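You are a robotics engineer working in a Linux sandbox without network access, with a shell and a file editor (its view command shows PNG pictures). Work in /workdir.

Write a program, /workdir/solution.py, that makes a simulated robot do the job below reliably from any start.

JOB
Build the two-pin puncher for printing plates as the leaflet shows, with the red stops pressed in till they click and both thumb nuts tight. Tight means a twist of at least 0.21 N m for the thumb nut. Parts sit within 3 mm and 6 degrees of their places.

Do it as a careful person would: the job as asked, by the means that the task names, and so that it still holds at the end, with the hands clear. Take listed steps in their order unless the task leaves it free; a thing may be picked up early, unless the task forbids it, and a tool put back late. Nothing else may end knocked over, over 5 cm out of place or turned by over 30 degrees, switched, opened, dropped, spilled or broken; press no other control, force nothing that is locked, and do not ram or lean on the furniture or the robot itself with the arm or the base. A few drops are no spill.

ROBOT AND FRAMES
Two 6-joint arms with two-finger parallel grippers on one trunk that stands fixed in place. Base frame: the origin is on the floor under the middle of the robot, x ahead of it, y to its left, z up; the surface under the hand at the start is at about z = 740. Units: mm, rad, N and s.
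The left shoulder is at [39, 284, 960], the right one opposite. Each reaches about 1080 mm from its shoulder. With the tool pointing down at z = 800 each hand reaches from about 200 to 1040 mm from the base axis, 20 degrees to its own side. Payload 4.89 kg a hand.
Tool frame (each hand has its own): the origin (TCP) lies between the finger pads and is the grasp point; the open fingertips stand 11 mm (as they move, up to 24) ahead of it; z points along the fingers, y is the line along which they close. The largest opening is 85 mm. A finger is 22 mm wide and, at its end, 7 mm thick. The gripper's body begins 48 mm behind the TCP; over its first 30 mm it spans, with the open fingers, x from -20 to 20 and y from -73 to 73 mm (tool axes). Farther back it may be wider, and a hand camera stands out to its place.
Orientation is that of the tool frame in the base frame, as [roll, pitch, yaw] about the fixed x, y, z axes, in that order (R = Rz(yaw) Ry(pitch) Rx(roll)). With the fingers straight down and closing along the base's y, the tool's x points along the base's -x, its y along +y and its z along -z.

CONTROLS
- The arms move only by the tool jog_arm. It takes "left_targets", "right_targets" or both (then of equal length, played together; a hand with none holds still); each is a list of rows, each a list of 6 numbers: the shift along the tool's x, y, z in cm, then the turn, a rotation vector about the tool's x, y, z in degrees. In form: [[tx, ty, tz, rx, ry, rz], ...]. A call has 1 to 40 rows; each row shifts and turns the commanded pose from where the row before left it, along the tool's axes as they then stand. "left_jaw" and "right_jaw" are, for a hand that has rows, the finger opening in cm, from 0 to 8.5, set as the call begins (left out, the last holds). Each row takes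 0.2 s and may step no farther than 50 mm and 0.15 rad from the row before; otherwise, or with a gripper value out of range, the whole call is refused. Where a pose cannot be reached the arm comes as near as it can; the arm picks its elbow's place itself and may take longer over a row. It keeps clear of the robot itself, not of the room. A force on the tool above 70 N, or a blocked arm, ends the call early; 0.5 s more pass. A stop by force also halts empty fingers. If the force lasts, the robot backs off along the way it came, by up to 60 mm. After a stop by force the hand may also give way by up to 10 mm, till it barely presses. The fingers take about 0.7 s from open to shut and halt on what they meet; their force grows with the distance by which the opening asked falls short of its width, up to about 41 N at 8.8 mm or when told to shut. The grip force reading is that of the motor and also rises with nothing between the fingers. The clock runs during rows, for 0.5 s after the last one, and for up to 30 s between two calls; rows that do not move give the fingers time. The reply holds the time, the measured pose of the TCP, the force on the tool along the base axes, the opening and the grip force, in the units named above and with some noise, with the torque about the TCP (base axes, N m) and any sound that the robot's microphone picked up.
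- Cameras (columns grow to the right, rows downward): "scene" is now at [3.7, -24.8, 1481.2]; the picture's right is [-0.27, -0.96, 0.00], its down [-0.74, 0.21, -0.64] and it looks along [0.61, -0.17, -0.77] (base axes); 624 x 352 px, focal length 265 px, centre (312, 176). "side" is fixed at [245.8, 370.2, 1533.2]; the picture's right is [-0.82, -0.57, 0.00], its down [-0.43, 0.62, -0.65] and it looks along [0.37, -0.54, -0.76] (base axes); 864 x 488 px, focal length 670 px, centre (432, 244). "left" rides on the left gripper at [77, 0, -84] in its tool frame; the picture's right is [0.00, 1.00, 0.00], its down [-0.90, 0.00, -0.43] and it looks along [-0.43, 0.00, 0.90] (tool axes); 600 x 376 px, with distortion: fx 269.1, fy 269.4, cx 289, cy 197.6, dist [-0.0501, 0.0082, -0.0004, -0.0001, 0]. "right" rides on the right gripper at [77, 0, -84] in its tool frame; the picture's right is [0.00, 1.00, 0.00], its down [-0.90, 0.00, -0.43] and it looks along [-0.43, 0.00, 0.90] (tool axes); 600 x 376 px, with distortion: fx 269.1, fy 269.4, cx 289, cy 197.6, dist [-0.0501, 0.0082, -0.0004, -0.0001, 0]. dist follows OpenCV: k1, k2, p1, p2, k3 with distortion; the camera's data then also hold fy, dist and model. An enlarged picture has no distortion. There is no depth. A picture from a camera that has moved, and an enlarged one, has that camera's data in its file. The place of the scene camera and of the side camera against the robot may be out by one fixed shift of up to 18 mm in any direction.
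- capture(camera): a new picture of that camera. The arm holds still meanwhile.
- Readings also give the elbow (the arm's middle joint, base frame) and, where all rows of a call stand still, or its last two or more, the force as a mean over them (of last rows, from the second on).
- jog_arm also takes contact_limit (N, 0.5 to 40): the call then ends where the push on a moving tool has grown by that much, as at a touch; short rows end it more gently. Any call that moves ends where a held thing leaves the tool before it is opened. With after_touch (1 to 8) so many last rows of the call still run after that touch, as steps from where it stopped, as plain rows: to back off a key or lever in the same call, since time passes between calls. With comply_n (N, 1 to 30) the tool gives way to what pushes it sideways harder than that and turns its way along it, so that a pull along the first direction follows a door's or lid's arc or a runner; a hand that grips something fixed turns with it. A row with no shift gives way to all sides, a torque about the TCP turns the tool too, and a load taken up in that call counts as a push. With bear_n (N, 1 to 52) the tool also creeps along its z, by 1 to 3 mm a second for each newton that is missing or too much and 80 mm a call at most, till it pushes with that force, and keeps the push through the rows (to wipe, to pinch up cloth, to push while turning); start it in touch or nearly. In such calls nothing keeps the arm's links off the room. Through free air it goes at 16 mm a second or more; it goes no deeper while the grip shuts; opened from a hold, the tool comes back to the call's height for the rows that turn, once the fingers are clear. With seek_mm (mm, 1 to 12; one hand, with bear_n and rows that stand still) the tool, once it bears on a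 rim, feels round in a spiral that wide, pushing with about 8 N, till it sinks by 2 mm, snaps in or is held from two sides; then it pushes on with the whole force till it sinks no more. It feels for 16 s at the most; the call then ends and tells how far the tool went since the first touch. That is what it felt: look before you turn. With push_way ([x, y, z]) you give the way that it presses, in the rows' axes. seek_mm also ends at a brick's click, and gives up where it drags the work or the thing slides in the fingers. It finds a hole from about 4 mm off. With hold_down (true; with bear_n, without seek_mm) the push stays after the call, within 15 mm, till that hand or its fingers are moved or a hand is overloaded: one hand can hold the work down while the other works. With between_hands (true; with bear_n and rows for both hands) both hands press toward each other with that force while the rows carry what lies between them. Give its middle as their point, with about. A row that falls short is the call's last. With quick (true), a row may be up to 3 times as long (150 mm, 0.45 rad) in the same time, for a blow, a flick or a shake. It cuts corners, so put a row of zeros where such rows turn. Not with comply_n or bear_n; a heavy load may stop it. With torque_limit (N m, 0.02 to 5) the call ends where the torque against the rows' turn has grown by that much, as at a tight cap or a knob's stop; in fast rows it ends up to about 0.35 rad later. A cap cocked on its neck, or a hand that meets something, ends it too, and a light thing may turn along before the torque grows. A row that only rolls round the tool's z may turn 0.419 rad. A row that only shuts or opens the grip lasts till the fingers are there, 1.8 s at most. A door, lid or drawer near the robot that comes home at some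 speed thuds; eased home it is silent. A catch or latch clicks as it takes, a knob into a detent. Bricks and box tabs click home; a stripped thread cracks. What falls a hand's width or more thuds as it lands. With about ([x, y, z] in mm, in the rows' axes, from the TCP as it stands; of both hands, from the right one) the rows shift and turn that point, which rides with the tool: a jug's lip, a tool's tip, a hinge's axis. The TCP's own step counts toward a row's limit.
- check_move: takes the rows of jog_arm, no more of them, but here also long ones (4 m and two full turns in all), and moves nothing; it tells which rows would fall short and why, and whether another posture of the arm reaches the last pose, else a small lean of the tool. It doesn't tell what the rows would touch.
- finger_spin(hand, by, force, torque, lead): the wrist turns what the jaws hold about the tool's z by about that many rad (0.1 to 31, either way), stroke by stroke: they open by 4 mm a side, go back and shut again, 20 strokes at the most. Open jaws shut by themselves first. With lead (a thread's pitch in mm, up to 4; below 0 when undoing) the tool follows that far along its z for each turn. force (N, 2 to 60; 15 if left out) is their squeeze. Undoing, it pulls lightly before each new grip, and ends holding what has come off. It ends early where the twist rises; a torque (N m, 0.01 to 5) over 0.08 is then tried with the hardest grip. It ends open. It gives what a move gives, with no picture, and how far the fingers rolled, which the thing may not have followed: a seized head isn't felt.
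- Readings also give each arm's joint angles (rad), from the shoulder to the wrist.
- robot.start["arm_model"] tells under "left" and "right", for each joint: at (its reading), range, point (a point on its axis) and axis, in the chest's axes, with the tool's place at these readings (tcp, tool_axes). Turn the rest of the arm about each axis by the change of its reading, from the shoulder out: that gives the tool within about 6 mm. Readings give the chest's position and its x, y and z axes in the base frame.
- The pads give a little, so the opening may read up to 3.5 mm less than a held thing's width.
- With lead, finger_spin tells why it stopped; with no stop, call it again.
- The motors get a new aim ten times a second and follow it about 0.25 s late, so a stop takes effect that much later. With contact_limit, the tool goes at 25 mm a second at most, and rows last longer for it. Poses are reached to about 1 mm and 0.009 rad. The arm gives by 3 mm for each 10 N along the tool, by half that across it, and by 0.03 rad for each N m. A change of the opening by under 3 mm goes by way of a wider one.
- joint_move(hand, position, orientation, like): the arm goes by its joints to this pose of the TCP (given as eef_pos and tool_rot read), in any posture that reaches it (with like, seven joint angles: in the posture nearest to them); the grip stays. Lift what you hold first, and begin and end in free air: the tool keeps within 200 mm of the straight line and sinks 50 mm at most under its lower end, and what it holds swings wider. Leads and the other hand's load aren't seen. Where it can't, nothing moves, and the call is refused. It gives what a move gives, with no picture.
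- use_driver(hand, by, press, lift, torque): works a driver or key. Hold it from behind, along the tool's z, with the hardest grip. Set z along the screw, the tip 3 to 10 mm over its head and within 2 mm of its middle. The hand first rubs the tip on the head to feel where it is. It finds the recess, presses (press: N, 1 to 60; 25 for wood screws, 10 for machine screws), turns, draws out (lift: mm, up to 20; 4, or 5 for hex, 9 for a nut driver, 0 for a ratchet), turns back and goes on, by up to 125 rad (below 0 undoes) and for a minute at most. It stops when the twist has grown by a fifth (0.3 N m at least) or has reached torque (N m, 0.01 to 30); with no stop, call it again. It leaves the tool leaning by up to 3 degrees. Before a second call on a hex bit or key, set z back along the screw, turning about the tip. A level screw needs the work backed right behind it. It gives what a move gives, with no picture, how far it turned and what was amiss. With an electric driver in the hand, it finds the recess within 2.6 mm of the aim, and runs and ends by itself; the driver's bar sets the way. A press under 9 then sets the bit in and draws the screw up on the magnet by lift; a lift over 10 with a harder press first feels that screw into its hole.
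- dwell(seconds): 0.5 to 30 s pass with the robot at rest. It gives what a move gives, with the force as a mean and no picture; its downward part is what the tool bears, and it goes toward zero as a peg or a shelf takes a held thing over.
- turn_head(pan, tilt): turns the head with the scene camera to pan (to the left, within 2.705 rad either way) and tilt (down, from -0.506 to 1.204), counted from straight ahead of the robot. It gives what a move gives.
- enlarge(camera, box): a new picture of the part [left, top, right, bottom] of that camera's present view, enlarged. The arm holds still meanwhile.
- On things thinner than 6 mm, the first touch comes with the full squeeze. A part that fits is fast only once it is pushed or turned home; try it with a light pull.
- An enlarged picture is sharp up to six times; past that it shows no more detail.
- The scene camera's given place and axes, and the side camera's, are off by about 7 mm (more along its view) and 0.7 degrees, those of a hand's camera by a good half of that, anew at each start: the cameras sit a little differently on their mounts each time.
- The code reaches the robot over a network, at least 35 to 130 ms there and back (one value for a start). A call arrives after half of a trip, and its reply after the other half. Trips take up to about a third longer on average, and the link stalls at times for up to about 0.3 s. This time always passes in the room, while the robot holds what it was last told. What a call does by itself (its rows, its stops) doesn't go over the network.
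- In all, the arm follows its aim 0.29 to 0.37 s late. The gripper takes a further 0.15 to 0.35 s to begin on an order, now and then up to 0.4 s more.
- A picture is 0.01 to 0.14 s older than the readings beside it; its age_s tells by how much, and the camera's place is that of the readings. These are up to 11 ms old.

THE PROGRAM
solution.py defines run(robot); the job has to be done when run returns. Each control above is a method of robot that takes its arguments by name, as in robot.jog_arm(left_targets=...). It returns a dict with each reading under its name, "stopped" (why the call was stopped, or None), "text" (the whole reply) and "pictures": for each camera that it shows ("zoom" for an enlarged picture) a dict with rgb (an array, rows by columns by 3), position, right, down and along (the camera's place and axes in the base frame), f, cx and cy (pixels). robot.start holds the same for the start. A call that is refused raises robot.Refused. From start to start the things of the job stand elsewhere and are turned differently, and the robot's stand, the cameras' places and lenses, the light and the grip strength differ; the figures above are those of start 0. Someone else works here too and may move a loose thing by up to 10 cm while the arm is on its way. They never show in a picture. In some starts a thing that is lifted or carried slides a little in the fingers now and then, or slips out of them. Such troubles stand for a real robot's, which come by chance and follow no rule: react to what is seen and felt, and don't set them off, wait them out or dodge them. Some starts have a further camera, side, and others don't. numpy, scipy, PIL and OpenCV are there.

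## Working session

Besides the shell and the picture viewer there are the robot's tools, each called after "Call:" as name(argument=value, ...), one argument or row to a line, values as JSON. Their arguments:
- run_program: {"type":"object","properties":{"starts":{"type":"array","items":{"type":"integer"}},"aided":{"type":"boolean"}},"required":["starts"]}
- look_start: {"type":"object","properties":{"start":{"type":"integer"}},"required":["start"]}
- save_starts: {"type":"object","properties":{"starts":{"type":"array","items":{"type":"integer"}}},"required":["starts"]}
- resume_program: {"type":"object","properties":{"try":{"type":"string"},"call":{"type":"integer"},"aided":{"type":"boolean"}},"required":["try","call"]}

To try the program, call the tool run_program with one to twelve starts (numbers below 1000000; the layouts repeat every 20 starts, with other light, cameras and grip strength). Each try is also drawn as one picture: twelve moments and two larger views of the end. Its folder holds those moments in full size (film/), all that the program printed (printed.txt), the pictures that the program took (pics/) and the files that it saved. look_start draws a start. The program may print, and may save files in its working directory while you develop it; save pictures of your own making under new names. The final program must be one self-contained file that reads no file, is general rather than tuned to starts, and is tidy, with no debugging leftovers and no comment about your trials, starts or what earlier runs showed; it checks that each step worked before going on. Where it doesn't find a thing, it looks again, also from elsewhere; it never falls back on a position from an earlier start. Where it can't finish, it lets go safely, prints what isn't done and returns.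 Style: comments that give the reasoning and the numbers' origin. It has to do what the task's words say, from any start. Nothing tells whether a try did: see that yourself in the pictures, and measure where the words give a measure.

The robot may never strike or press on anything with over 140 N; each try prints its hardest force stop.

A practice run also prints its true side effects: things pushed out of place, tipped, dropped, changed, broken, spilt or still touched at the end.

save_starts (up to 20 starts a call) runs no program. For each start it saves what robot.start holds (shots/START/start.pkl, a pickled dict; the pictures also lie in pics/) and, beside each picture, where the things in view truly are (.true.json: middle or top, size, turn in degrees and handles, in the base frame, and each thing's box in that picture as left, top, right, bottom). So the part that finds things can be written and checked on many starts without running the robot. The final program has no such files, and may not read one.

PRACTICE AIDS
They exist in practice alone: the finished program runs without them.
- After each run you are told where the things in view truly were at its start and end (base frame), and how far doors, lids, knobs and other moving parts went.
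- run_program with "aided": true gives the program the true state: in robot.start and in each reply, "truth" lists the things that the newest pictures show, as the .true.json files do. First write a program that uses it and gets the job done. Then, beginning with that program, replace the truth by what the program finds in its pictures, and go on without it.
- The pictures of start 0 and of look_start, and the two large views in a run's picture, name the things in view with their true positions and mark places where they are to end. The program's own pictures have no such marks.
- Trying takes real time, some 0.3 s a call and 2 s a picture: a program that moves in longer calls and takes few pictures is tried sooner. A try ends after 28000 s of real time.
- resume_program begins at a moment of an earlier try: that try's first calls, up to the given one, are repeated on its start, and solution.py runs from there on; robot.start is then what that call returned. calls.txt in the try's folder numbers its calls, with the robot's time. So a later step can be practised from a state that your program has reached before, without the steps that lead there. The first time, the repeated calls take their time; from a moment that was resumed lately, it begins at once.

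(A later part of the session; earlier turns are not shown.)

```bash
cd /workdir && cat src/55_find.py src/56_fallen.py src/57_room.py src/58_load.py
```

```text
# ---------------------------------------------------------- finding things

def stencils(shape, cell, yaw):
    """Weights for a shape's widest top face and for a band round it, on a level grid."""
    n = int((shape.radius + 10) / cell)
    xy = cell * np.stack(np.mgrid[-n:n + 1, -n:n + 1], -1) @ upright((0, 0, 0), yaw)[:2, :2]
    if shape.boxes:
        out = (abs(xy) - shape.boxes[0][:2]).max(-1)
        # A knob or a stud hides some of both.
        counts = np.all([norm(xy - p[:2]) > p[2] + 8 for p in shape.posts], 0)
    else:
        out = norm(xy) - shape.radius
        counts = np.all([norm(xy) > h[2] + 1 for h in shape.holes], 0)
    face = counts * np.clip(0.5 - (out + 1) / cell, 0, 1)
    band = counts * np.clip(1.5 - abs(out - 1.5 - cell) / cell, 0, 1)
    return face / face.sum(), band / band.sum()


def best_of(views, shape, poses):
    """Of a long thing's possible poses the one that its edges and holes bear out, made finer."""
    def shown(view):
        return view.inside(view.project(apply(poses[0], shape.outline(1e3 * EZ)[0]))).mean()

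    best = sorted(views, key=shown)[::-1][:2]
    ways = [[fit(view, [(shape, np.eye(4))], T, ON_TABLE, 8) for view in best] for T in poses]
    return max(ways, key=lambda fits: sum(share for _, share in fits))[0][0]


def sweep(views, kind, area, taken=()):
    """Where things of this kind stand between two corners, the surest first.

    All pictures are laid out at the height of its top face. There they agree:
    the face has its colour and a band round it the ground's. The band counts
    twice, so the rim of something larger or a picture on a leaflet scores little.
    Places within the `taken` solids are left out.
    """
    shape = kind.shape
    cell = 4.0 if shape.boxes else 2.0
    size = tuple(np.ceil((area[1] - area[0]) / cell).astype(int))
    corner = np.r_[area[0], kind.foot + shape.face]
    sums = sum(v.spread(np.dstack([v.colours[kind.colour], v.colours[kind.ground], np.ones_like(v.colours['table'])]),
                        corner, cell, size) for v in views)
    shares = cv2.split(sums / np.maximum(sums[..., 2:], 0.5))
    best, yaws = np.zeros(size), np.zeros(size)
    for yaw in np.radians(np.arange(0, 180, 2.5)) if shape.boxes else [0.0]:
        face, band = (cv2.filter2D(share, -1, weights, borderType=cv2.BORDER_CONSTANT)
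                      for share, weights in zip(shares, stencils(shape, cell, yaw)))
        score = face * band ** 2
        yaws[score > best] = yaw
        best = np.maximum(best, score)
    found = []
    while best.max() > kind.least:
        at = np.unravel_index(best.argmax(), size)
        T = upright((*(corner[:2] + cell * np.array(at)), kind.foot), yaws[at])
        if all(other.distance(apply(inv(S), [T[:3, 3] + 10 * EZ]))[0] > 6 for other, S in taken):
            found.append(best_of(views, shape, [T, T @ HALF_TURN]) if shape.boxes else T)
        cv2.circle(best, (int(at[1]), int(at[0])), int(shape.radius / cell) + 4, 0, -1)
    return found

def postures(kind):
    """Ways that a part may lie, close enough together for a fit to get from one to any other."""
    if kind is PLATE:
        ways = [(yaw, 0) for yaw in range(0, 360, 5)]
    elif kind is BAR:  # on its side it rests on the knob's rim, tilted by 73 degrees
        ways = [(yaw, tilt) for yaw in range(0, 180, 6) for tilt in (-73, 0, 73)]
    else:
        ways = [(yaw, tilt) for tilt, step in ((0, 360), (25, 60), (55, 30), (90, 15), (135, 45), (180, 360))
                for yaw in range(0, 360, step) if tilt <= 90 or kind not in EITHER_END_UP]
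    return [upright((0, 0, 0), yaw) @ pose(rotvec=tilt * EX) for yaw, tilt in np.radians(ways)]


def tint_of(kind):
    """The colour that a part keeps from all sides and in the hand's shadow."""
    return {'black': 'grey', 'white': 'grey', 'yellow': 'brass'}.get(kind.colour, kind.colour)


def strays(views, kind, solids, others):
    """Spots where a part of this kind may have fallen, the likeliest first.

    Table, base and plate are plain, so edges that nothing known accounts for
    give a part away, the more so with its colour between them.
    """
    cell = 4.0
    size = tuple(np.ceil((AREA[1] - AREA[0]) / cell).astype(int))
    # Threads, coils, glints and the insides of holes have edges of their own.
    busy = [apply(T, hull) for shape, T in solids
            for hull in shape.hulls[len(shape.boxes):] + [circle(x, y, z, r)[0] for x, y, r, z, _ in shape.holes]]
    layers = []
    for view, other in zip(views, others):
        blur = 5 * view.pixels_per_mm(view.on_level(view.size / 2, TABLE))
        open_to_view = ~view.silhouette(busy, 3) & (cv2.dilate(np.uint8(other), None, iterations=8) == 0)
        edges = (view.steepness() > max(2 * view.faint, 5)) * view.away_from_edges(solids, 3) * open_to_view
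        edges = np.minimum(cv2.GaussianBlur(edges, (0, 0), blur), 0.25) * 4
        tint = cv2.GaussianBlur(np.float32(view.colours[tint_of(kind)] * open_to_view), (0, 0), blur)
        layers.append(np.dstack([edges, tint, np.ones_like(tint)]))
    best, heights = np.zeros(size), np.zeros(size)
    for z in TABLE + np.arange(10, 70, 10):
        edges, tint, count = cv2.split(sum(view.spread(layer, np.r_[AREA[0], z], cell, size)
                                           for view, layer in zip(views, layers)))
        score = edges * (tint + 0.05 * count) / np.maximum(count, 2) ** 2
        heights[score > best] = z
        best = np.maximum(best, score)
    spots = np.dstack([*(AREA[0, :, None, None] + cell * np.indices(size)), heights])
    found = []
    while best.max() > 0.1 and len(found) < 12:
        at = np.unravel_index(best.argmax(), size)
        found.append(np.r_[spots[at], best.max()])
        cv2.circle(best, (int(at[1]), int(at[0])), 6, 0, -1)
    return found


def posture(views, kind, spot, levels, solids):
    """How a part lies near `spot`, on one of the levels, by two close views; None if it isn't there.

    Each posture is slid over blurred copies of the views, and the best few are
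    fitted freely to the sharp ones. An edge that shows speaks for a pose and one
    that doesn't against it, so a nut's collar tells which way up it is. The edges
    of the known `solids` count for nothing.
    """
    shape, body = kind.shape, body_of(kind)
    blurred = [view.reduced(0.8 / view.pixels_per_mm(spot)) for view in views]
    strange = {view: view.away_from_edges(solids, 0.8) for view in views + blurred}
    tints = {view: view.colours[tint_of(kind)].astype(np.float32) for view in views + blurred}
    shifts = grid(*2 * [np.arange(-21, 22, 1.5)], [0])

    def slid(T):
        merit, waist = 0, apply(T, shape.waist)
        for view in blurred:
            _, uv, normals = view.edges(body, T)
            if len(uv) < 12:
                return -np.inf, T
            every = len(uv) // 80 + 1
            by = view.project(waist + shifts) - view.project(waist)
            uv = uv[::every, None] + by
            normals = normals[::every]
            g = np.maximum(view.slope(uv, normals) - view.slope(uv, normals[:, ::-1] * (1, -1)), 0)
            tint = view.sample(tints[view], view.project(apply(T, shape.core))[:, None] + by).mean(0)
            votes = view.sample(strange[view], uv) * (g / (g + 3 * view.faint) * (1 + tint) - 0.6)
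            votes = every * votes.sum(0).reshape(29, 29)
            # The views may disagree by a step, as the level is not exact.
            merit += (cv2.dilate(votes, None) + 0.1 * votes).ravel()
        return merit.max(), shifted(T, shifts[merit.argmax()])

    def fitted(T):
        for widest in (8 if shape.boxes else 2, 1):
            T, share = fit_edges(views, lambda view, S: view.edges(body, S, solids), T, np.eye(6), 0, widest)
        evidence, tint = 0, 0
        for view in views:
            _, uv, normals = view.edges(body, T, solids)
            if len(uv):
                shown = np.isfinite(view.nearest_edges(uv, normals, 0.4 * view.pixels_per_mm(spot)))
                evidence += (view.sample(strange[view], uv) * (2 * shown - 1)).sum()
            tint += view.sample(tints[view], view.project(apply(T, shape.core))).mean() / len(views)
        DBG.append((round(evidence), round(share, 2), round(tint, 2), round(np.degrees(tilt_of(T))), np.round(apply(T, shape.height / 2 * EZ)), round(shape.lowest(T) - TABLE, 1), T))
        # Only a part that sits in a hole or on a stud can be inside another solid.
        points = apply(T, np.vstack(shape.hulls))
        sunk = any(other.distance(apply(inv(S), points)).min() < -2.5 for other, S in solids)
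        return evidence * (share > 0.45 and tint > 0.3 and shape.lowest(T) > TABLE - 2.5) * (1 - 0.4 * sunk), T

    tried = [slid(shape.resting(R, (*spot[:2], z))) for R in postures(kind) for z in levels]
    best = sorted(tried, key=lambda found: -found[0])[:16]
    evidence, T = max((fitted(T) for _, T in best), key=lambda found: found[0])
    return at_rest(kind, T, solids) if evidence > 45 else None


def at_rest(kind, T, solids):
    """The pose put straight and on its floor, where it is that within the fit's error."""
    shape, waist, tilt = kind.shape, apply(T, kind.shape.waist), tilt_of(T)
    if kind in EITHER_END_UP and tilt > np.pi / 2:
        T, tilt = shape.flipped(T), np.pi - tilt
    off = round(tilt / (np.pi / 2)) * np.pi / 2 - tilt
    if abs(off) < np.radians(1.5 if shape.boxes else 6):
        T = twisted(T, np.r_[0, 0, 0, off * unit(np.cross(EZ, T[:3, 2]))])
    floors = [TABLE] + [S[2, 3] + other.face for other, S in solids
                        if other.boxes and other.distance(apply(inv(S), [waist]))[0] < shape.height]
    T = shifted(T, waist - apply(T, shape.waist))
    drop = min((shape.lowest(T) - floor for floor in floors), key=abs)
    return shifted(T, -drop * EZ) if abs(drop) < 2.5 else T

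# --------------------------------------------------------- what is in the way

class Room:
    """The other things on the table, as far as the pictures can't rule them out.

    A ray that meets the table or a known part has gone through air, and things
    are solid from the table up. What no ray clears counts as 300 mm high, a
    little over the leaflets, which are the tallest things here.
    """

    CELL, LEVELS = 5.0, np.arange(10, 300, 10)

    def __init__(self, views, solids):
        size = tuple(((AREA[1] - AREA[0]) / self.CELL).astype(int))
        known = [apply(T, shape.corners) for shape, T in solids]
        self.clear = [cv2.erode(np.uint8(view.colours['table'] | view.silhouette(known, 5)), None) for view in views]
        free = np.zeros(size, bool)
        free[:int(150 / self.CELL)] = True  # the floor between robot and table
        self.gaps, self.tops = [], np.full(size, TABLE, np.float32)
        for level in self.LEVELS:
            for view, mask in zip(views, self.clear):
                free |= view.spread(mask, np.r_[AREA[0], TABLE + level], self.CELL, size) > 0.9
            self.gaps.append(self.distances(free))
            self.tops[~free] = TABLE + level + 10
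        self.gaps = np.array(self.gaps + [np.full(size, 1e3, np.float32)])

    def distances(self, free):
        return self.CELL * (cv2.distanceTransform(np.uint8(free), cv2.DIST_L2, 5) - 0.5)

    def cells(self, points):
        cells = np.round((points[..., :2] - AREA[0]) / self.CELL).astype(int)
        return tuple(np.clip(cells, 0, np.array(self.tops.shape) - 1).T)

    def gap(self, points):
        """How far sideways each point is from anything that comes up to 10 mm under it."""
        level = np.clip((points[:, 2] - TABLE) / 10 - 2, 0, len(self.LEVELS)).astype(int)
        return self.gaps[(level, *self.cells(points))]

    def ground(self, solids, margin):
        """A map of how high everything stands, the solids too, widened by `margin`."""
        ground = self.tops.copy()
        for hull in (apply(T, hull) for shape, T in solids for hull in shape.hulls):
            outline = cv2.convexHull(np.int32(np.transpose(self.cells(hull)[::-1])))
            ground = np.maximum(ground, cv2.fillConvexPoly(0 * ground, outline, float(hull[:, 2].max())))
        width = 2 * round(margin / self.CELL) + 1
        return cv2.dilate(ground, cv2.getStructuringElement(cv2.MORPH_ELLIPSE, (width, width)))

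    def large_things(self):
        """For each view, a mask of the other things that are too large to be a small part."""
        masks = []
        for clear in self.clear:
            _, labels, stats, _ = cv2.connectedComponentsWithStats(cv2.morphologyEx(1 - clear, cv2.MORPH_OPEN, None))
            masks.append((labels > 0) & (stats[:, cv2.CC_STAT_AREA] > 3000)[labels])
        return masks


@lru_cache
def hand_hull(opening):
    """Slices of points through the fingers, the gripper and the camera, in the tool frame.

    A finger is 7 mm thick at its end and 24 from 22 mm up, where its links begin.
    """
    lead, pad = tip_lead(opening), opening / 2
    slices = [(0, 11, pad, pad + thick, lead - back)
              for back, thick in ((0, 7), (11, 7), (22, 24), (33, 24), (45, 33), (58, 38))]
    slices += [(0, 20, 8, 73, -48), (0, 20, 8, 73, -65), (0, 40, 8, 60, -85), (0, 45, 8, 45, -120),
               (0, 50, 8, 50, -170), (85, 30, 4, 30, -65), (85, 30, 4, 30, -105)]
    return np.array([[(x + i * hx, side * y, z) for i in (-1, 0, 1) for side in (-1, 1)
                      for y in np.linspace(inner, outer, 4)] for x, hx, inner, outer, z in slices])


WRIST_JOINT = grid(np.linspace(-45, 45, 6), np.linspace(-45, 45, 4), [-45])  # the underside of its housing


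def outreach(hand, T, opening):
    """The slices of a hand at pose T, and those of the three joints of its wrist."""
    return np.vstack([apply(T, hand_hull(round(opening))), hand.wrist(T)[:, None] + WRIST_JOINT])


def tip_height(T, opening):
    return apply(T, hand_hull(round(opening))[0])[:, 2].min()


def crowding(slices, room, solids, margin):
    """A cost that grows as slices come nearer than `margin` to anything, and jumps at a touch."""
    points = slices.reshape(-1, 3)
    gap = room.gap(points)
    for shape, T in solids:
        if norm(points - T[:3, 3]).min() < shape.radius + shape.height + margin:
            gap = np.minimum(gap, shape.distance(apply(inv(T), points)))
    gap = gap.reshape(len(slices), -1).min(1)
    return (np.maximum(margin - gap, 0) ** 2 + 200 * (gap < 0.5)).sum()

class Load:
    """A held part, with its pose in the tool frame and its edges as first seen there."""

    def __init__(self, kind, width, view, T):
        self.kind, self.width, self.origin, self.grip = kind, width, T, inv(view.tcp) @ T
        points, uv, normals = view.edges(body_of(kind), T)
        scale = view.pixels_per_mm(T[:3, 3])
        offsets = view.nearest_edges(uv, normals, 0.5 * scale) / scale
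        seen = np.isfinite(offsets)
        self.points, self.normals = apply(inv(T), points[seen]), normals[seen]
        self.offsets = self.normals * offsets[seen, None]

    def hull(self):
        """Points round the part, in the tool frame."""
        low, high = self.kind.shape.corners[[0, -1]]
        return apply(self.grip, grid(*(np.linspace(a, b, int((b - a) / 20) + 2) for a, b in zip(low, high))))

    def follow(self, view):
        """Allow for a slide in the fingers; returns how far the part moved in the picture.

        The camera rides with the part, so its edges keep their pixels unless it
        slid. Depth is uncertain by half a mm, so a change in depth alone is ignored.
        """
        def edges(view, T):
            points = apply(T, self.points)
            return points, view.project(points) + scale * self.offsets, self.normals

        before, axes = view.tcp @ self.grip, view.tcp[:3, :3].T
        scale = view.pixels_per_mm(before[:3, 3])
        # Between flat pads a part can tip only round the line of their closing; a knob can also turn.
        tipping = axes[1:3 if self.kind is BAR else 2]
        any_way = np.vstack([np.c_[axes, 0 * axes], np.c_[0 * tipping, tipping]])
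        downward = np.c_[[EZ, axes[1]], np.zeros((2, 3))]
        # Its weight pulls it down, so that account wins unless another fits clearly better.
        T, share = fit_edges([view], edges, before, downward, 10, 1)
        other, better = fit_edges([view], edges, before, any_way, 7, 3)
        if better > share + 0.08:
            T, share = other, better
        moved = np.percentile(norm(edges(view, T)[1] - edges(view, before)[1]), 80) / scale
        note('INHAND', (inv(view.tcp) @ T - self.grip)[:3, 3], np.degrees(turn_between(self.grip, inv(view.tcp) @ T))[1:], 'px', round(moved, 2), round(share, 2))
        if share > 0.45 and moved > 0.4:
            self.grip = inv(view.tcp) @ T
        return moved
```

```bash
cd /workdir && cat src/60_bench.py src/70_job.py
```

```text
# ------------------------------------------------- the bench and its survey

class Part(NamedTuple):
    kind: Kind
    pose: np.ndarray


class Bench:
    """What is known of the table, and how the hands get about over it."""

    HIGH = TABLE + 335  # the fingertips clear the leaflets by 50 mm

    def __init__(self, robot):
        self.hands = [Hand(robot, side) for side in ('left', 'right')]
        self.room = self.base = self.block = None
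        self.others = None  # masks of what the first survey showed besides the parts
        self.loose = []
        self.built = []  # the mounted parts, with their poses in the base's frame
        self.askew = 0.0  # turns all close looks, so that a second search sees things anew

    def body(self, but=None):
        return body_of(BASE) + [(part.kind.shape, part.pose) for part in self.built if part is not but]

    def solids(self, but=None):
        solids = [(shape, self.base @ T) for shape, T in self.body(but)]
        solids += [(part.kind.shape, part.pose) for part in self.loose if part is not but]
        return solids if self.block is None else solids + [(BLOCK, self.block)]

    def wanted(self, kind):
        return len(kind.seats) - sum(part.kind is kind for part in self.built)

    def missing(self, kind):
        return self.wanted(kind) - sum(part.kind is kind for part in self.loose)

    # Getting about

    def parking(self, hand):
        """Out at the hand's own side, where the other has the whole table to itself."""
        return hand_down((340, 640 * hand.outward, self.HIGH))

    def parked(self, hand):
        return flat_distance(hand.aim, self.parking(hand)) < 20

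    def park(self, hand):
        if not self.parked(hand):
            self.travel(hand, self.parking(hand), 85)

    def use(self, hand):
        self.park(self.hands[hand is self.hands[0]])

    def route(self, hand, goal, opening, ground, bulge):
        """Poses that follow the ground to above the goal, in an arc that wide, and their cost.

        A held part is kept low and, where that is no great way round, over bare
        table: there a fall does no harm.
        """
        way = (goal - hand.aim)[:3, 3] * (1, 1, 0)
        path = [hand.aim] + hand.between(hand.aim, goal, 20 / (1 + 2 * abs(bulge) / max(norm(way), 1)))
        arc = bulge * np.sin(np.linspace(0, np.pi, len(path)))
        path = [shifted(T, aside * np.cross(EZ, unit(way))) for T, aside in zip(path, arc)]
        held = [apply(T, hand.load.hull() if hand.load else [(0, 0, 0)]) for T in path]
        lifts = []
        for T, load in zip(path, held):
            points = np.vstack([*outreach(hand, T, opening), load])
            lifts.append((ground[self.room.cells(points)] - points[:, 2]).max() + (14 if hand.load else 25))
        straight = np.array([T[2, 3] for T in path])
        # Be up in good time before a thing, and stay up till past it.
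        z = maximum_filter1d(straight + lifts, 3 if hand.load else 5)
        floor = slice(None, None, len(path) - 1 if hand.load else 1)
        z[floor] = np.maximum(z, straight)[floor]
        index = np.arange(len(z))
        z = (z - 30 * abs(index - index[:, None])).max(1)
        path = [shifted(T, up * EZ) for T, up in zip(path, z - straight)]
        if min(map(hand.spare_reach, path)) < min(5, hand.spare_reach(hand.aim) - 1):
            return np.inf, path
        cost = len(path) + abs(np.diff(np.r_[straight[0], z, straight[-1]])).sum() / 20
        if hand.load:
            cost += sum((load[:, 2].min() + up - TABLE) / 25 + (ground[self.room.cells(load)].max() > TABLE)
                        for load, up in zip(held, z - straight))
            return cost, path
        return cost, path[:-1:2] + path[-1:]

    def travel(self, hand, goal, opening=None):
        """Go to a pose by the best route that is clear, with the fingers at that opening."""
        if self.room is None:
            above = [shifted(T, max(0, self.HIGH - T[2, 3]) * EZ) for T in (hand.aim, goal)]
            return hand.go(*above, goal, jaw=opening)
        far = flat_distance(hand.aim, goal)
        bulges = [b for b in (0, 30, -30, 60, -60, 100, -100, 160, -160) if abs(b) <= far / 2]
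        # A narrow margin is for when the wide one would call for a great climb.
        routes = []
        for margin, penalty in ((20, 0), (10, 40), (5, 100)):
            if any(cost < penalty + far / 20 for cost, _ in routes):
                break
            ground = self.room.ground(self.solids(), margin)
            for bulge in bulges:
                cost, path = self.route(hand, goal, max(opening or 0, hand.opening), ground, bulge)
                routes.append((cost + penalty, path))
        for cost, path in sorted(routes, key=lambda route: route[0])[:5]:
            if cost < np.inf and hand.can_go(*path, goal):
                note('  route', round(cost), [round(T[2, 3] - TABLE) for T in path] if hand.load else '')
                return hand.go(*path, goal, step=25 if hand.load else 45, jaw=opening)
        raise Trouble(f'the {hand.side} hand has no way to {np.round(goal[:3, 3])}')

    def vantage(self, hand, point, turn=0.0, lean=0.0, offset=(0, -50, 280)):
        """Go where the camera has the point at `offset` in its own axes; false if it can't.

        What is out of reach or blocked gives way to a leaning look from afar.
        """
        self.use(hand)
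        other = self.hands[hand is self.hands[0]]
        for ease in np.linspace(0, 1, 5):
            yaw = hand.heading(hand_down(point)) + (turn + self.askew) * (1 - ease)
            T = hand_down(point, yaw, lean + (0.5 - lean) * ease)
            T = shifted(T, point - apply(T @ hand.mount, offset))
            if (hand.spare_reach(T) > 15 and flat_distance(T, other.aim) > 300
                    and not crowding(outreach(hand, T, 85), self.room, self.solids(), 20)):
                self.travel(hand, T, 85)
                return True
        return False

    def nearest_hands(self, point):
        return sorted(self.hands, key=lambda hand: -hand.spare_reach(hand_down(point)) - 1e3 * hand.calibrated)

    def two_views(self, point, radius):
        """Close pictures of a spot from the left and from the right."""
        far = np.clip(180 + radius, 215, 300)
        for hand in self.nearest_hands(point):
            looks = ((-0.8, -0.25, (40, -20, far)), (0.8, 0, (-40, -20, far)))
            views = [hand.look(point, radius + 40) for look in looks if self.vantage(hand, point, *look)]
            if len(views) == 2:
                return views
        return None

    # Finding the base

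    def survey(self):
        """Pictures of the whole table from above, each spot in two or more of them."""
        for hand, rows in zip(self.hands, ((500, 250, 0), (-500, -250))):
            self.use(hand)
            hand.survey = []
            for i, y in enumerate(rows):
                for x in (350, 520, 690, 860)[::(1, -1)[i % 2]]:
                    # Leaning the camera forward makes up for what the arm can't reach.
                    tried = (hand_down((x - 300 * lean, y, self.HIGH), 0, lean) for lean in np.arange(0, 1, 0.05))
                    goal = next(T for T in tried if hand.spare_reach(T) > 15)
                    hand.go(goal, jaw=85) if hand.survey else self.travel(hand, goal, 85)
                    # The part of the picture that looks nearly straight down, twice enlarged.
                    hand.survey.append(hand.enlarge(np.tile(hand.middle, 2) + (-150, -158, 150, 30)))

    def views(self):
        return [view for hand in self.hands for view in hand.survey]

    def map_room(self):
        self.room = Room(self.views(), self.solids())

    def find_base(self):
        found = sweep(self.views(), BASE, AREA)
        if not found:
            raise Trouble('the base is not to be seen')
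        self.base = found[0]

    def calibrate_cameras(self):
        """Learn each hand camera's place from views of the bare base, the nearer arm first."""
        middle, known = apply(self.base, (0, 0, 20)), False
        for hand in self.nearest_hands(middle):
            # Yaws and leans far apart, and the base in different parts of the picture.
            looks = ((0, -0.3, (0, 0, 300)), (-1.5, 0, (60, 0, 280)), (0.4, 0.25, (-70, 0, 300)),
                     (1.5, 0, (50, -30, 270)), (1.3, -0.3, (-60, 0, 330)))
            views = [hand.look(apply(self.base, BASE.shape.corners))
                     for look in looks if self.vantage(hand, middle, *look)]
            if len(views) < 3:
                continue
            mount, base, miss = calibrate(views, hand.mount, body_of(BASE), self.base, known)
            note('CAL', hand.side, len(views), base[:3, 3], np.degrees(yaw_of(base)), miss, (inv(stated_mount()) @ mount)[:3, 3])
            if not miss < 0.5:
                raise Trouble(f"the {hand.side} camera's views of the base disagree by {miss:.1f} mm")
            hand.mount, hand.calibrated, self.base, known = mount, True, base, True
            for view in hand.survey:
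                view.place(mount)

    def follow_base(self, hand):
        """The base lies loose: look where it was, and then up to 10 cm away and turned."""
        if self.vantage(hand, apply(self.base, (0, 0, 20))):
            for search, turns in ((5, [0]), (110, np.radians(range(-45, 46, 3))), (5, [0])):
                view = hand.look(apply(self.base, BASE.shape.corners), 8 + search)
                T, share = max((fit(view, self.body(), self.base @ upright((0, 0, 0), turn), ON_TABLE, search)
                                for turn in turns), key=lambda found: found[1])
                moved = norm(apply(T, NUT.seats) - apply(self.base, NUT.seats)).max()
                note('BASE', T[:3, 3] - self.base[:3, 3], 'moved', round(moved, 2), round(share, 2))
                if share > 0.5 and moved > 1.2:  # less than that is the one picture's own error
                    self.base = T
                if share > 0.5 and search == 5:
                    return
        raise Trouble('the base is not where it was')

    # Checking what is built

    def offset_of(self, part, views, up=0.0):
        """How far a mounted part is seen from its seat; infinite if it isn't seen there."""
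        seat, cover = self.base @ part.pose, self.solids(part)
        T, share = fit_edges(views, lambda view, S: view.edges(body_of(part.kind), S, cover),
                             shifted(seat, up * EZ), SLIDE, 4 if len(views) == 1 else 0, 2)
        note('PLACED', part.kind.name, (inv(seat) @ T)[:3, 3], round(share, 2))
        return (T - seat)[:3, 3] if share > 0.5 else np.full(3, np.inf)

    def check_built(self):
        """Strike off what a knock has thrown out of its seat; stops, nuts and covered parts are safe."""
        for part in list(self.built):
            core = apply(part.pose, part.kind.shape.core)
            covered = any(other.kind.shape.hides(apply(inv(other.pose), core), 1e5 * EZ).any()
                          for other in self.built if other is not part)
            if not covered and part.kind not in (STOP, NUT):
                views = self.two_views(apply(self.base @ part.pose, part.kind.shape.waist), part.kind.shape.radius)
                if views and norm(self.offset_of(part, views)) > 3:
                    self.built = [other for other in self.built if other is not part]

    # Finding the loose parts

    def find_standing(self):
        """Find the parts that stand as at the start; after a mishap only those that haven't moved count."""
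        before, self.loose = self.loose, []
        for kind in SEARCH_ORDER:
            for T in sweep(self.views(), kind, AREA, self.solids()) if self.wanted(kind) else []:
                same = any(part.kind is kind and norm((part.pose - T)[:3, 3]) < 4 and tilt_of(part.pose) < 0.1
                           for part in before)
                if self.missing(kind) and (same or self.others is None):
                    self.loose.append(Part(kind, T))
        stops = [part.pose[:3, 3] for part in self.loose if part.kind is STOP]
        if self.block is None and len(stops) == 2:
            T = upright((*np.mean(stops, 0)[:2], TABLE), np.arctan2(*(stops[0] - stops[1])[1::-1]))
            self.block = best_of(self.views(), BLOCK, [T @ pose(x * EX) for x in (0, -40, 40)])
        self.map_room()
        self.others = self.others or self.room.large_things()

    def find_stray(self, kind, near):
        """Look closely at the likeliest spots for a part that has fallen or been moved."""
        spots = strays(self.views(), kind, self.solids(), self.others)
        spots.sort(key=lambda spot: norm(spot[:2] - near[:2]) / 1e3 - spot[3])
        note('STRAYS', kind.name, [np.round(s, 2).tolist() for s in spots[:4]])
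        # It may also have dropped straight into its seat, where it would hardly show.
        for spot in [spot[:3] for spot in spots[:4]] + list(apply(self.base, self.free_seats(kind)) + kind.shape.waist):
            if self.examine(kind, spot):
                return True
        return False

    def examine(self, kind, spot):
        solids, radius = self.solids(), kind.shape.radius
        views = self.two_views(spot, radius + 20)
        # It lies on the table or on something that stands within its own reach.
        top = max([TABLE] + [shape.highest(T) for shape, T in solids
                             if shape.distance(apply(inv(T), [(*spot[:2], T[2, 3] + 5)]))[0] < radius + 20])
        T = views and posture(views, kind, spot, np.arange(TABLE, min(top, TABLE + 85) + 6, 10), solids)
        note('EXAMINE', kind.name, spot, None if T is None else (np.round(apply(T, kind.shape.height / 2 * EZ), 1), round(np.degrees(tilt_of(T)))), sorted([d[:4] for d in DBG])[-1:]); DBG.clear()
        if T is not None:
            self.loose.append(Part(kind, T))
        return T is not None

    def free_seats(self, kind):
        return [seat for seat in kind.seats if not any(np.allclose(seat, part.pose[:3, 3]) for part in self.built)]

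    def take_stock(self, near):
        """Find out where everything is, at the start or after a mishap `near` a point."""
        self.survey()
        if self.others is None:
            self.find_base()
            self.map_room()
            self.calibrate_cameras()
        else:
            self.map_room()
            self.follow_base(self.nearest_hands(self.base[:3, 3])[0])
            self.check_built()
        self.find_standing()
        note('TRUTH', list({(t['name'], tuple(t['centre']), t['tilt']) for v in TRUTHS[-20:] for t in v if t.get('tilt')})); TRUTHS.clear()
        for kind in SEARCH_ORDER:
            while self.missing(kind) and self.find_stray(kind, near):
                self.map_room()
        note('FOUND', [(p.kind.name, *np.round(p.pose[:2, 3]).astype(int).tolist()) for p in self.loose])

# ------------------------------------------------------------------ the job

def grip_pose(kind, T, turn, lean):
    """The tool's pose to hold a part at T; leaning, a fingertip's corner reaches lower."""
    tips = T[:3, 3] + (kind.tips + 11 * np.sin(abs(lean))) * EZ
    return hand_down(tips, yaw_of(T) + turn, lean) @ pose(-tip_lead(kind.width) * EZ)


def freedoms_of(kind):
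    return ON_TABLE if kind.shape.boxes else SLIDE_FLAT


class Job(Bench):

    # Planning

    def awkwardness(self, hand, kind, T, turn, lean, solids, headroom):
        """What it costs to hold a part so: a tight spot, a twisted wrist, a stretched arm."""
        grip = grip_pose(kind, T, turn, lean)
        spare = min(hand.spare_reach(grip), hand.spare_reach(shifted(grip, headroom * EZ)))
        if spare < 10:
            return np.inf
        fingers, rest = np.split(apply(grip, hand_hull(kind.width + 14)), [6])
        # The stops' own block would count as being in the fingers' way.
        return (crowding(fingers, None if kind is STOP else self.room, solids, 10)
                + crowding(rest, self.room, solids, 10)
                + 3 * (hand.yaw(grip) - hand.heading(grip)) ** 2 + max(0, 80 - spare) / 6)

    def plans(self, kind, parts, targets):
        """Ways to bring one of the parts to one of the targets, the easiest first."""
        plans = []
        for lean, hand in itertools.product(np.radians((0, 8, 16, 24)), self.hands):
            if sum(plan[0] < 200 * lean + 40 for plan in plans) > 1:
                break
            at_parts = [np.array([self.awkwardness(hand, kind, part.pose, turn, lean, self.solids(part), 75)
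                                  for turn in kind.turns]) for part in parts]
            at_targets = [np.array([self.awkwardness(hand, kind, T, turn, lean, self.solids(), kind.rise + 45)
                                    for turn in kind.turns]) for T in targets]
            for (part, taking), (T, setting) in itertools.product(zip(parts, at_parts), zip(targets, at_targets)):
                costs = taking[:, None] + setting
                if kind is PLATE:  # the only part that doesn't fit turned round
                    costs[0, 1] = costs[1, 0] = np.inf
                a, b = np.unravel_index(costs.argmin(), costs.shape)
                cost = costs[a, b] + 200 * lean + 200 * (not hand.calibrated) + 5 * (hand.aim[2, 3] > self.HIGH - 20)
                if cost < np.inf:
                    plans.append((cost, hand, part, kind.turns[a], lean,
                                  T @ upright((0, 0, 0), kind.turns[b] - kind.turns[a])))
        for cost, hand, part, turn, lean, target in sorted(plans, key=lambda plan: plan[0]):
            self.use(hand)
            ends = [grip_pose(kind, T, turn, lean) for T in (part.pose, target)]
            if hand.can_go(*(shifted(T, up * EZ) for T in ends for up in (50, 0))):
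                note(f'===== {kind.name} {hand.side} cost {cost:.0f} lean {np.degrees(lean):.0f} yaws', np.array([hand.yaw(T) - hand.heading(T) for T in ends]), part.pose[:2, 3], 'spare', [round(hand.spare_reach(T)) for T in ends])
                return hand, part, turn, lean, target

    # Taking a part

    def pick(self, hand, part, turn, lean):
        kind, body = part.kind, body_of(part.kind)
        over = kind.shape.height - kind.tips + 12
        self.travel(hand, shifted(grip_pose(kind, part.pose, turn, lean), over * EZ), kind.width + 14, drop=40)
        view = hand.look(apply(part.pose, kind.shape.corners), 12)
        T, share = fit(view, body, part.pose, freedoms_of(kind), 8)
        note('LOOK', T[:3, 3] - part.pose[:3, 3], round(share, 2))
        if share < 0.45:
            raise Trouble(f'the {kind.name} is not where it was seen')
        grip = grip_pose(kind, T, turn, lean)
        hand.settle(shifted(grip, (over - 8) * EZ))
        if hand.feel(grip, 4, step=2):
            hand.rise(over)
            raise Trouble(f'the fingers met something at the {kind.name}')
        hand.set_jaw(0)
        if not -4 < hand.opening - kind.width < 2:
            width = hand.opening
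            hand.set_jaw(kind.width + 14)
            hand.rise(over)
            raise Trouble(f'the fingers shut to {width:.1f} mm on the {kind.name}')
        # While the part still stands, its height is known, and one picture fixes it well.
        view = hand.look(apply(T, kind.shape.corners), 10)
        held, share = fit(view, body, T, freedoms_of(kind), 3)
        hand.load = Load(kind, view, held)
        note('GRIP', held[:3, 3] - T[:3, 3], hand.load.grip[:3, 3], round(share, 2))
        self.loose = [other for other in self.loose if other is not part]
        hand.rise(12, step=4)

    # Mounting it

    def insert(self, hand, target):
        """Lower the held part into its place; true if it got to the full depth."""
        load, kind = hand.load, hand.load.kind
        load.follow(hand.look(apply(hand.tcp @ load.grip, kind.shape.corners), 10))
        goal = target @ inv(load.grip)

        def seated():
            note('DEPTH', apply(inv(target), apply(hand.tcp @ load.grip, kind.shape.corners[::2]).mean(0)), hand.heard)
            if kind is STOP:
                return 'snap' in hand.heard
            return (hand.tcp @ load.grip)[2, 3] - target[2, 3] < (9 if kind is NUT else 2)

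        hand.settle(shifted(goal, (kind.rise + 3) * EZ))
        hand.heard = ''
        hand.feel(shifted(goal, -4 * EZ), 8 if kind is STOP else 4)
        for _ in range(2):
            if seated():
                return True
            hand.seek(10, 3)
        if seated():
            return True
        hand.go(shifted(hand.aim, (goal[2, 3] + kind.rise + 12 - hand.aim[2, 3]) * EZ), step=4)
        return False

    def release(self, hand):
        kind, hand.load = hand.load.kind, None
        hand.set_jaw(kind.width + 10)
        hand.rise(kind.shape.height - kind.tips + 8, step=5)

    def see_mounted(self, hand, kind, seat, up=0.0):
        T = self.base @ seat
        view = hand.look(apply(T, kind.shape.corners), 12)
        cover = [(part.kind.shape, self.base @ part.pose) for part in self.built if part.pose is not seat]
        found, share = fit(view, body_of(kind), shifted(T, up * EZ), SLIDE, 4, cover)
        note('PLACED', kind.name, (inv(T) @ found)[:3, 3], round(share, 2))
        return (inv(T) @ found)[:3, 3], share

    def mount(self, kind):
        free = [seat for seat in kind.seats if not any(np.allclose(seat, part.pose[:3, 3]) for part in self.built)]
        parts = [part for part in self.loose if part.kind is kind]
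        if not parts:
            raise Trouble(f'no loose {kind.name} is to be seen')
        plan = self.plans(kind, parts, [self.base @ pose(seat) for seat in free])
        if not plan:
            raise Trouble(f'no hand reaches the {kind.name} and its place')
        hand, part, turn, lean, target = plan
        seat = inv(self.base) @ target
        self.pick(hand, part, turn, lean)

        def hover():
            self.travel(hand, shifted(self.base @ seat @ inv(hand.load.grip), (kind.rise + 12) * EZ), drop=30)

        hover()
        for attempt in range(4):
            if attempt or not self.base_in_place(hand):
                self.find_base_again(hand)
                hover()
            if self.insert(hand, self.base @ seat):
                break
        else:
            raise Trouble(f'the {kind.name} does not go in')
        self.release(hand)
        self.built.append(Part(kind, seat))
        if kind is NUT:
            self.tighten(seat)
        self.see_mounted(hand, kind, seat) if kind is not NUT else None

    def tighten(self, seat):
        solids = [s for s in self.solids() if not np.allclose(s[1], self.base @ seat)]

        def cost(way):
            # Each stroke turns the hand 2.6 rad clockwise.
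            hand, turn = way
            return sum(self.awkwardness(hand, NUT, self.base @ seat, turn - by, 0, solids, 30)
                       for by in np.linspace(0, 2.7, 6)) + 20 * (hand.aim[2, 3] > self.HIGH - 20)

        hand, turn = min(itertools.product(self.hands, NUT.turns), key=cost)
        note('TIGHTEN', hand.side, round(cost((hand, turn))))
        self.use(hand)
        grip, height, stopped = grip_pose(NUT, self.base @ seat, turn, 0), 7.3, None
        for _ in range(6):
            self.travel(hand, shifted(grip, 28 * EZ), NUT.width + 10)
            offset, share = self.see_mounted(hand, NUT, seat, height)
            if stopped and offset[2] < 1.5:
                return
            height = np.clip(offset[2], 0, 8)
            hand.settle(shifted(grip, height * EZ))
            stopped = hand.call('finger_spin', hand=hand.side, by=31, force=30, torque=0.3, lead=1.25)
            height = max(0, height - 1.25 * abs(hand.reply['fingers rolled']) / (2 * np.pi))
            hand.aim, hand.doubt = hand.tcp, 1.0
            note('SPIN', (inv(grip) @ hand.tcp)[:3, 3], hand.reply['fingers rolled'], stopped)
            hand.rise(25, step=5)
        raise Trouble('the nut does not tighten')

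    def run(self):
        self.survey()
        self.find_base()
        self.calibrate_cameras()
        self.find_parts()
        troubles = 0
        for kind in LEAFLET_ORDER:
            while self.wanted(kind):
                try:
                    self.mount(kind)
                except Trouble as trouble:
                    print(trouble)
                    note('TROUBLE', trouble)
                    troubles += 1
                    if troubles > 8 or any(hand.load for hand in self.hands) or 'no loose' in str(trouble):
                        return
                    self.survey()
                    self.find_parts()
        for hand in self.hands:
            self.park(hand)


def run(robot):
    Job(robot).run()
```

```bash
cd /workdir && cat dev/mock.py dev/lib.py dev/brief.py dev/m9.py dev/p1.py dev/log.sh; ls runs | tail -30; ls shots | head -30; nproc; free -m
```

```text
import glob,sys,os,time
for f in sorted(glob.glob('/workdir/src/*.py')): exec(open(f).read())
exec(open('/workdir/dev/lib.py').read().split('\n',2)[2])
def note(*a): pass
class Mock:
    def __init__(s,n): s.start=pickle.load(open(f'/workdir/shots/{n}/start.pkl','rb'))
    def check_move(s,**k): return {'text':'ok'}
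def job_of(s):
    j=Job(Mock(s)); V=views_of(s)
    for h in j.hands:
        h.survey=[v for v in V if v.side==h.side]; h.calibrated=True
        def go(*goals,h=h,**k): h.aim=goals[-1]; h.log=goals
        h.go=go
    return j
import glob,sys,os
for f in sorted(glob.glob('/workdir/src/[1-5]*.py')): exec(open(f).read())
def load(run):
    d=sorted(glob.glob(f"/workdir/runs/{run}*"))[0]; P=sorted(glob.glob(d+'/pics/*_zoom.png'),key=lambda f:int(os.path.basename(f).split('_')[0])); K=sorted(glob.glob(d+'/v*.pkl'),key=lambda f:int(os.path.basename(f)[1:-4])); out={}
    for p,k in zip(P[-len(K):],K):
        m=pickle.load(open(k,'rb')); m['png']=p; out[int(os.path.basename(k)[1:-4])]=m
    return out
def view(m):
    pic=dict(m['pic'],rgb=cv2.imread(m['png'])[...,::-1].copy()); return View(pic,m['tcp'],m['mount'],m['green'] if 'green' in m else table_tint(cv2.imread(os.path.dirname(m['png'])+f'/000_{m["side"]}.png')[...,::-1]))
def draw(v,*bodies,g=0.7):
    im=(255*(v.rgb[:376,:600,::-1]/255.)**g).astype(np.uint8).copy()
    for (b,T),col in zip(bodies,itertools.cycle([(0,0,255),(255,0,255),(255,255,0)])):
        for u in v.edges(b,T)[1]: im[min(im.shape[0]-1,int(round(u[1]))),min(im.shape[1]-1,int(round(u[0])))]=col
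    out=np.zeros((376,600,3),np.uint8); out[:im.shape[0],:im.shape[1]]=im
    return out
def sheet(ims,cols=2,name='/workdir/pics/a.png',scale=1):
    ims=list(ims)
    while len(ims)%cols: ims.append(np.zeros_like(ims[0]))
    im=np.vstack([np.hstack(ims[i:i+cols]) for i in range(0,len(ims),cols)])
    cv2.imwrite(name,cv2.resize(im,None,fx=scale,fy=scale,interpolation=cv2.INTER_AREA))
import json
NAMES={'punch base':'base','punch die':'die','back stop':'stop','spacer':'spacer','guide plate':'plate','thumb nut':'nut','die spring':'spring','punch pin':'pin','press bar':'bar'}
def truth(s):
    out={}
    for f in glob.glob(f'/workdir/shots/{s}/pics/*.true.json'):
        for t in json.load(open(f))['things']: out[(t['name'],tuple(t['centre']))]=t
    return list(out.values())
def parts(s):
    return [(NAMES[t['name']],upright((*t['centre'][:2],t['foot_top_z'][0]),np.radians(t['yaw']))) for t in truth(s) if t['name'] in NAMES]
def survey(s):
    M=load(f'{14 if s<10 else 15:03d}_start{s}' if s else '014_start0')
    return [M[k] for k in sorted(M)]
def views_of(s,cal=True):
    M=pickle.load(open('/workdir/dev/mounts.pkl','rb')).get(s,{}); out=[]
    for m in survey(s)[:20]:
        v=view(m); v.side=m['side']
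        if cal and m['side'] in M: v.place(M[m['side']])
        out.append(v)
    return out
import sys,re,glob
# brief.py run [all]: one line per part
for d in sorted(glob.glob(f'/workdir/runs/{sys.argv[1]}'+('' if 'start' in sys.argv[1] else '*'))):
    print('##',d.split('/')[-1]); line=''
    for l in open(d+'/trace.txt'):
        l=re.sub(r'np\.float64\(([^)]*)\)',r'\1',l.rstrip()); l=re.sub(r'\s+',' ',l).replace('[ ','[').replace(' ]',']')
        if l.startswith('====='): print(line); m=re.match(r'===== (.*?) (left|right) cost (\S+) lean (\S+)',l); line=f'{m[1][-6:]} {m[2][0]} c{m[3]} l{m[4]}'
        elif l.startswith('INHAND'): line+=' IH'+l[6:]
        elif l.startswith('DEPTH'): line+=' D'+l[6:]
        elif l.startswith('PLACED'): line+=' P'+l[l.index('['):]
        elif l.startswith('TROUBLE'): line+=' !!'+l[8:]
    print(line)

# ---- drop experiment
import os, glob, json
exec(open('/workdir/dev/lib.py').read().split('\n',2)[2])
def run(robot):
    s=int(os.getcwd().split('start')[-1]); rng=np.random.default_rng(s)
    j=Job(robot); V=views_of(s); M=pickle.load(open('/workdir/dev/mounts.pkl','rb'))[s]
    for h in j.hands:
        h.survey=[v for v in V if v.side==h.side]
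        if h.side in M: h.mount=M[h.side]; h.calibrated=True
    KN={'base':BASE,'plate':PLATE,'bar':BAR,'stop':STOP,'die':DIE,'spring':SPRING,'spacer':SPACER,'nut':NUT,'pin':PIN}
    j.base=[T for k,T in parts(s) if k=='base'][0]; j.base[2,3]=740
    j.find_parts(); del V
    drops=[]
    for kind in [PIN,PIN,SPRING,SPRING,STOP,STOP,DIE,DIE,NUT,NUT,SPACER,SPACER,BAR,PLATE]:
        try:
            P=[p for p in j.loose if p.kind is kind]
            plan=j.plans(kind,P,[j.base@pose(kind.seats[rng.integers(len(kind.seats))])])
            if not plan: continue
            hand,part,turn,lean,target=plan
            j.loose=[p for p in j.loose if p is not part]+[part]
            try: j.pick(hand,part,turn,lean)
            finally: j.loose=[p for p in j.loose if p is not part]
            go=hand.go; got=[]
            hand.go=lambda *g,**k: got.extend(g)
            try: j.travel(hand,shifted(target@inv(hand.load.grip),(kind.rise+12)*EZ),drop=10)
            finally: hand.go=go
            path=hand.way(got,22); d=np.cumsum([0]+[flat_distance(a,b) for a,b in zip(path,path[1:])])
            i=max(2,int(np.searchsorted(d,d[-1]*rng.uniform(0.1,0.85)))); i=min(i,len(path)-1)
            hand.follow(path[:i-1]); at=(path[i]@hand.load.grip)[:3,3]; hand.load=None
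            hand.follow(path[i-1:i+4],jaw=kind.width+12)
            hand.rise(40,step=20)
            v=hand.look(at*(1,1,0)+(0,0,750),150)
            note('DROP',kind.name,np.round(at).tolist(),np.round(apply(inv(j.base),at)).tolist())
        except Trouble as t: note('TROUBLE',t)
    for h in j.hands: h.survey=[]
    TRUTHS.clear(); note('SURVEY',CALLS[0]); j.survey()
    things={(t['name'],tuple(t['centre'])):t for v in TRUTHS for t in v if t['name'] in NAMES}
    json.dump(list(things.values()),open('end.json','w'))
    note('CLOSE',CALLS[0])
    for side,h in zip((1,-1),j.hands):
        for t in things.values():
            c=np.array(t['centre'])
            if (c[1]>-40)==(side>0) and t['name']!='punch base' and (t.get('tilt') or t['foot_top_z'][0]>743):
                j.use(h)
                for look in ((-0.8,-0.25,(0,-20,215)),(0.8,0.0,(0,-20,215))):
                    try:
                        if j.vantage(h,c,*look): h.look(c,70 if t['name'] not in('guide plate','press bar') else 130); note('SEE',CALLS[0],t['name'],t['centre'])
                    except Trouble as e: note('TROUBLE',e)
exec(open('/workdir/dev/mock.py').read())
import cProfile,pstats,resource
def main():
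    j=job_of(3); j.find_base(); j.find_parts()
    for kind in LEAFLET_ORDER:
        hand,part,turn,lean,target=j.plans(kind,[p for p in j.loose if p.kind is kind],[j.base@pose(s) for s in kind.seats])
        j.travel(hand,shifted(grip_pose(kind,part.pose,turn,lean),20*EZ),30,40)
        j.travel(hand,shifted(grip_pose(kind,target,turn,lean),40*EZ),30,30)
t=time.time();c=time.process_time(); cProfile.run('main()','/tmp/p'); print(time.time()-t,time.process_time()-c,resource.getrusage(0).ru_maxrss/1e3)
pstats.Stats('/tmp/p').sort_stats('cumtime').print_stats(22)
#!/bin/sh
sed -e "s/'stopped in row [0-9]* ([a-z ]*)': .the force.*/STOP/" -e "s/'stopped in row [0-9]* ([a-z ]*)': /STOP /" -e "s/jog_arm //; s/('left_targets', /(/; s/('right_targets', /(/" runs/$1*/printed.txt | cut -c1-${2:-170} | grep -v ' pic$'
015_start13
015_start14
015_start15
015_start16
015_start17
015_start18
015_start19
016_start4
017_start0
017_start10
017_start13
017_start4
018_start1
018_start10
018_start11
018_start12
018_start13
018_start2
018_start3
018_start5
018_start6
018_start7
018_start8
018_start9
019_start0
019_start10
019_start16
019_start2
019_start3
019_start9
0
1
10
11
12
13
14
15
16
17
18
19
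2
3
4
5
6
7
8
9
2
               total        used        free      shared  buff/cache   available
Mem:            3987         270        3811          13          58        3716
Swap:              0           0           0
```

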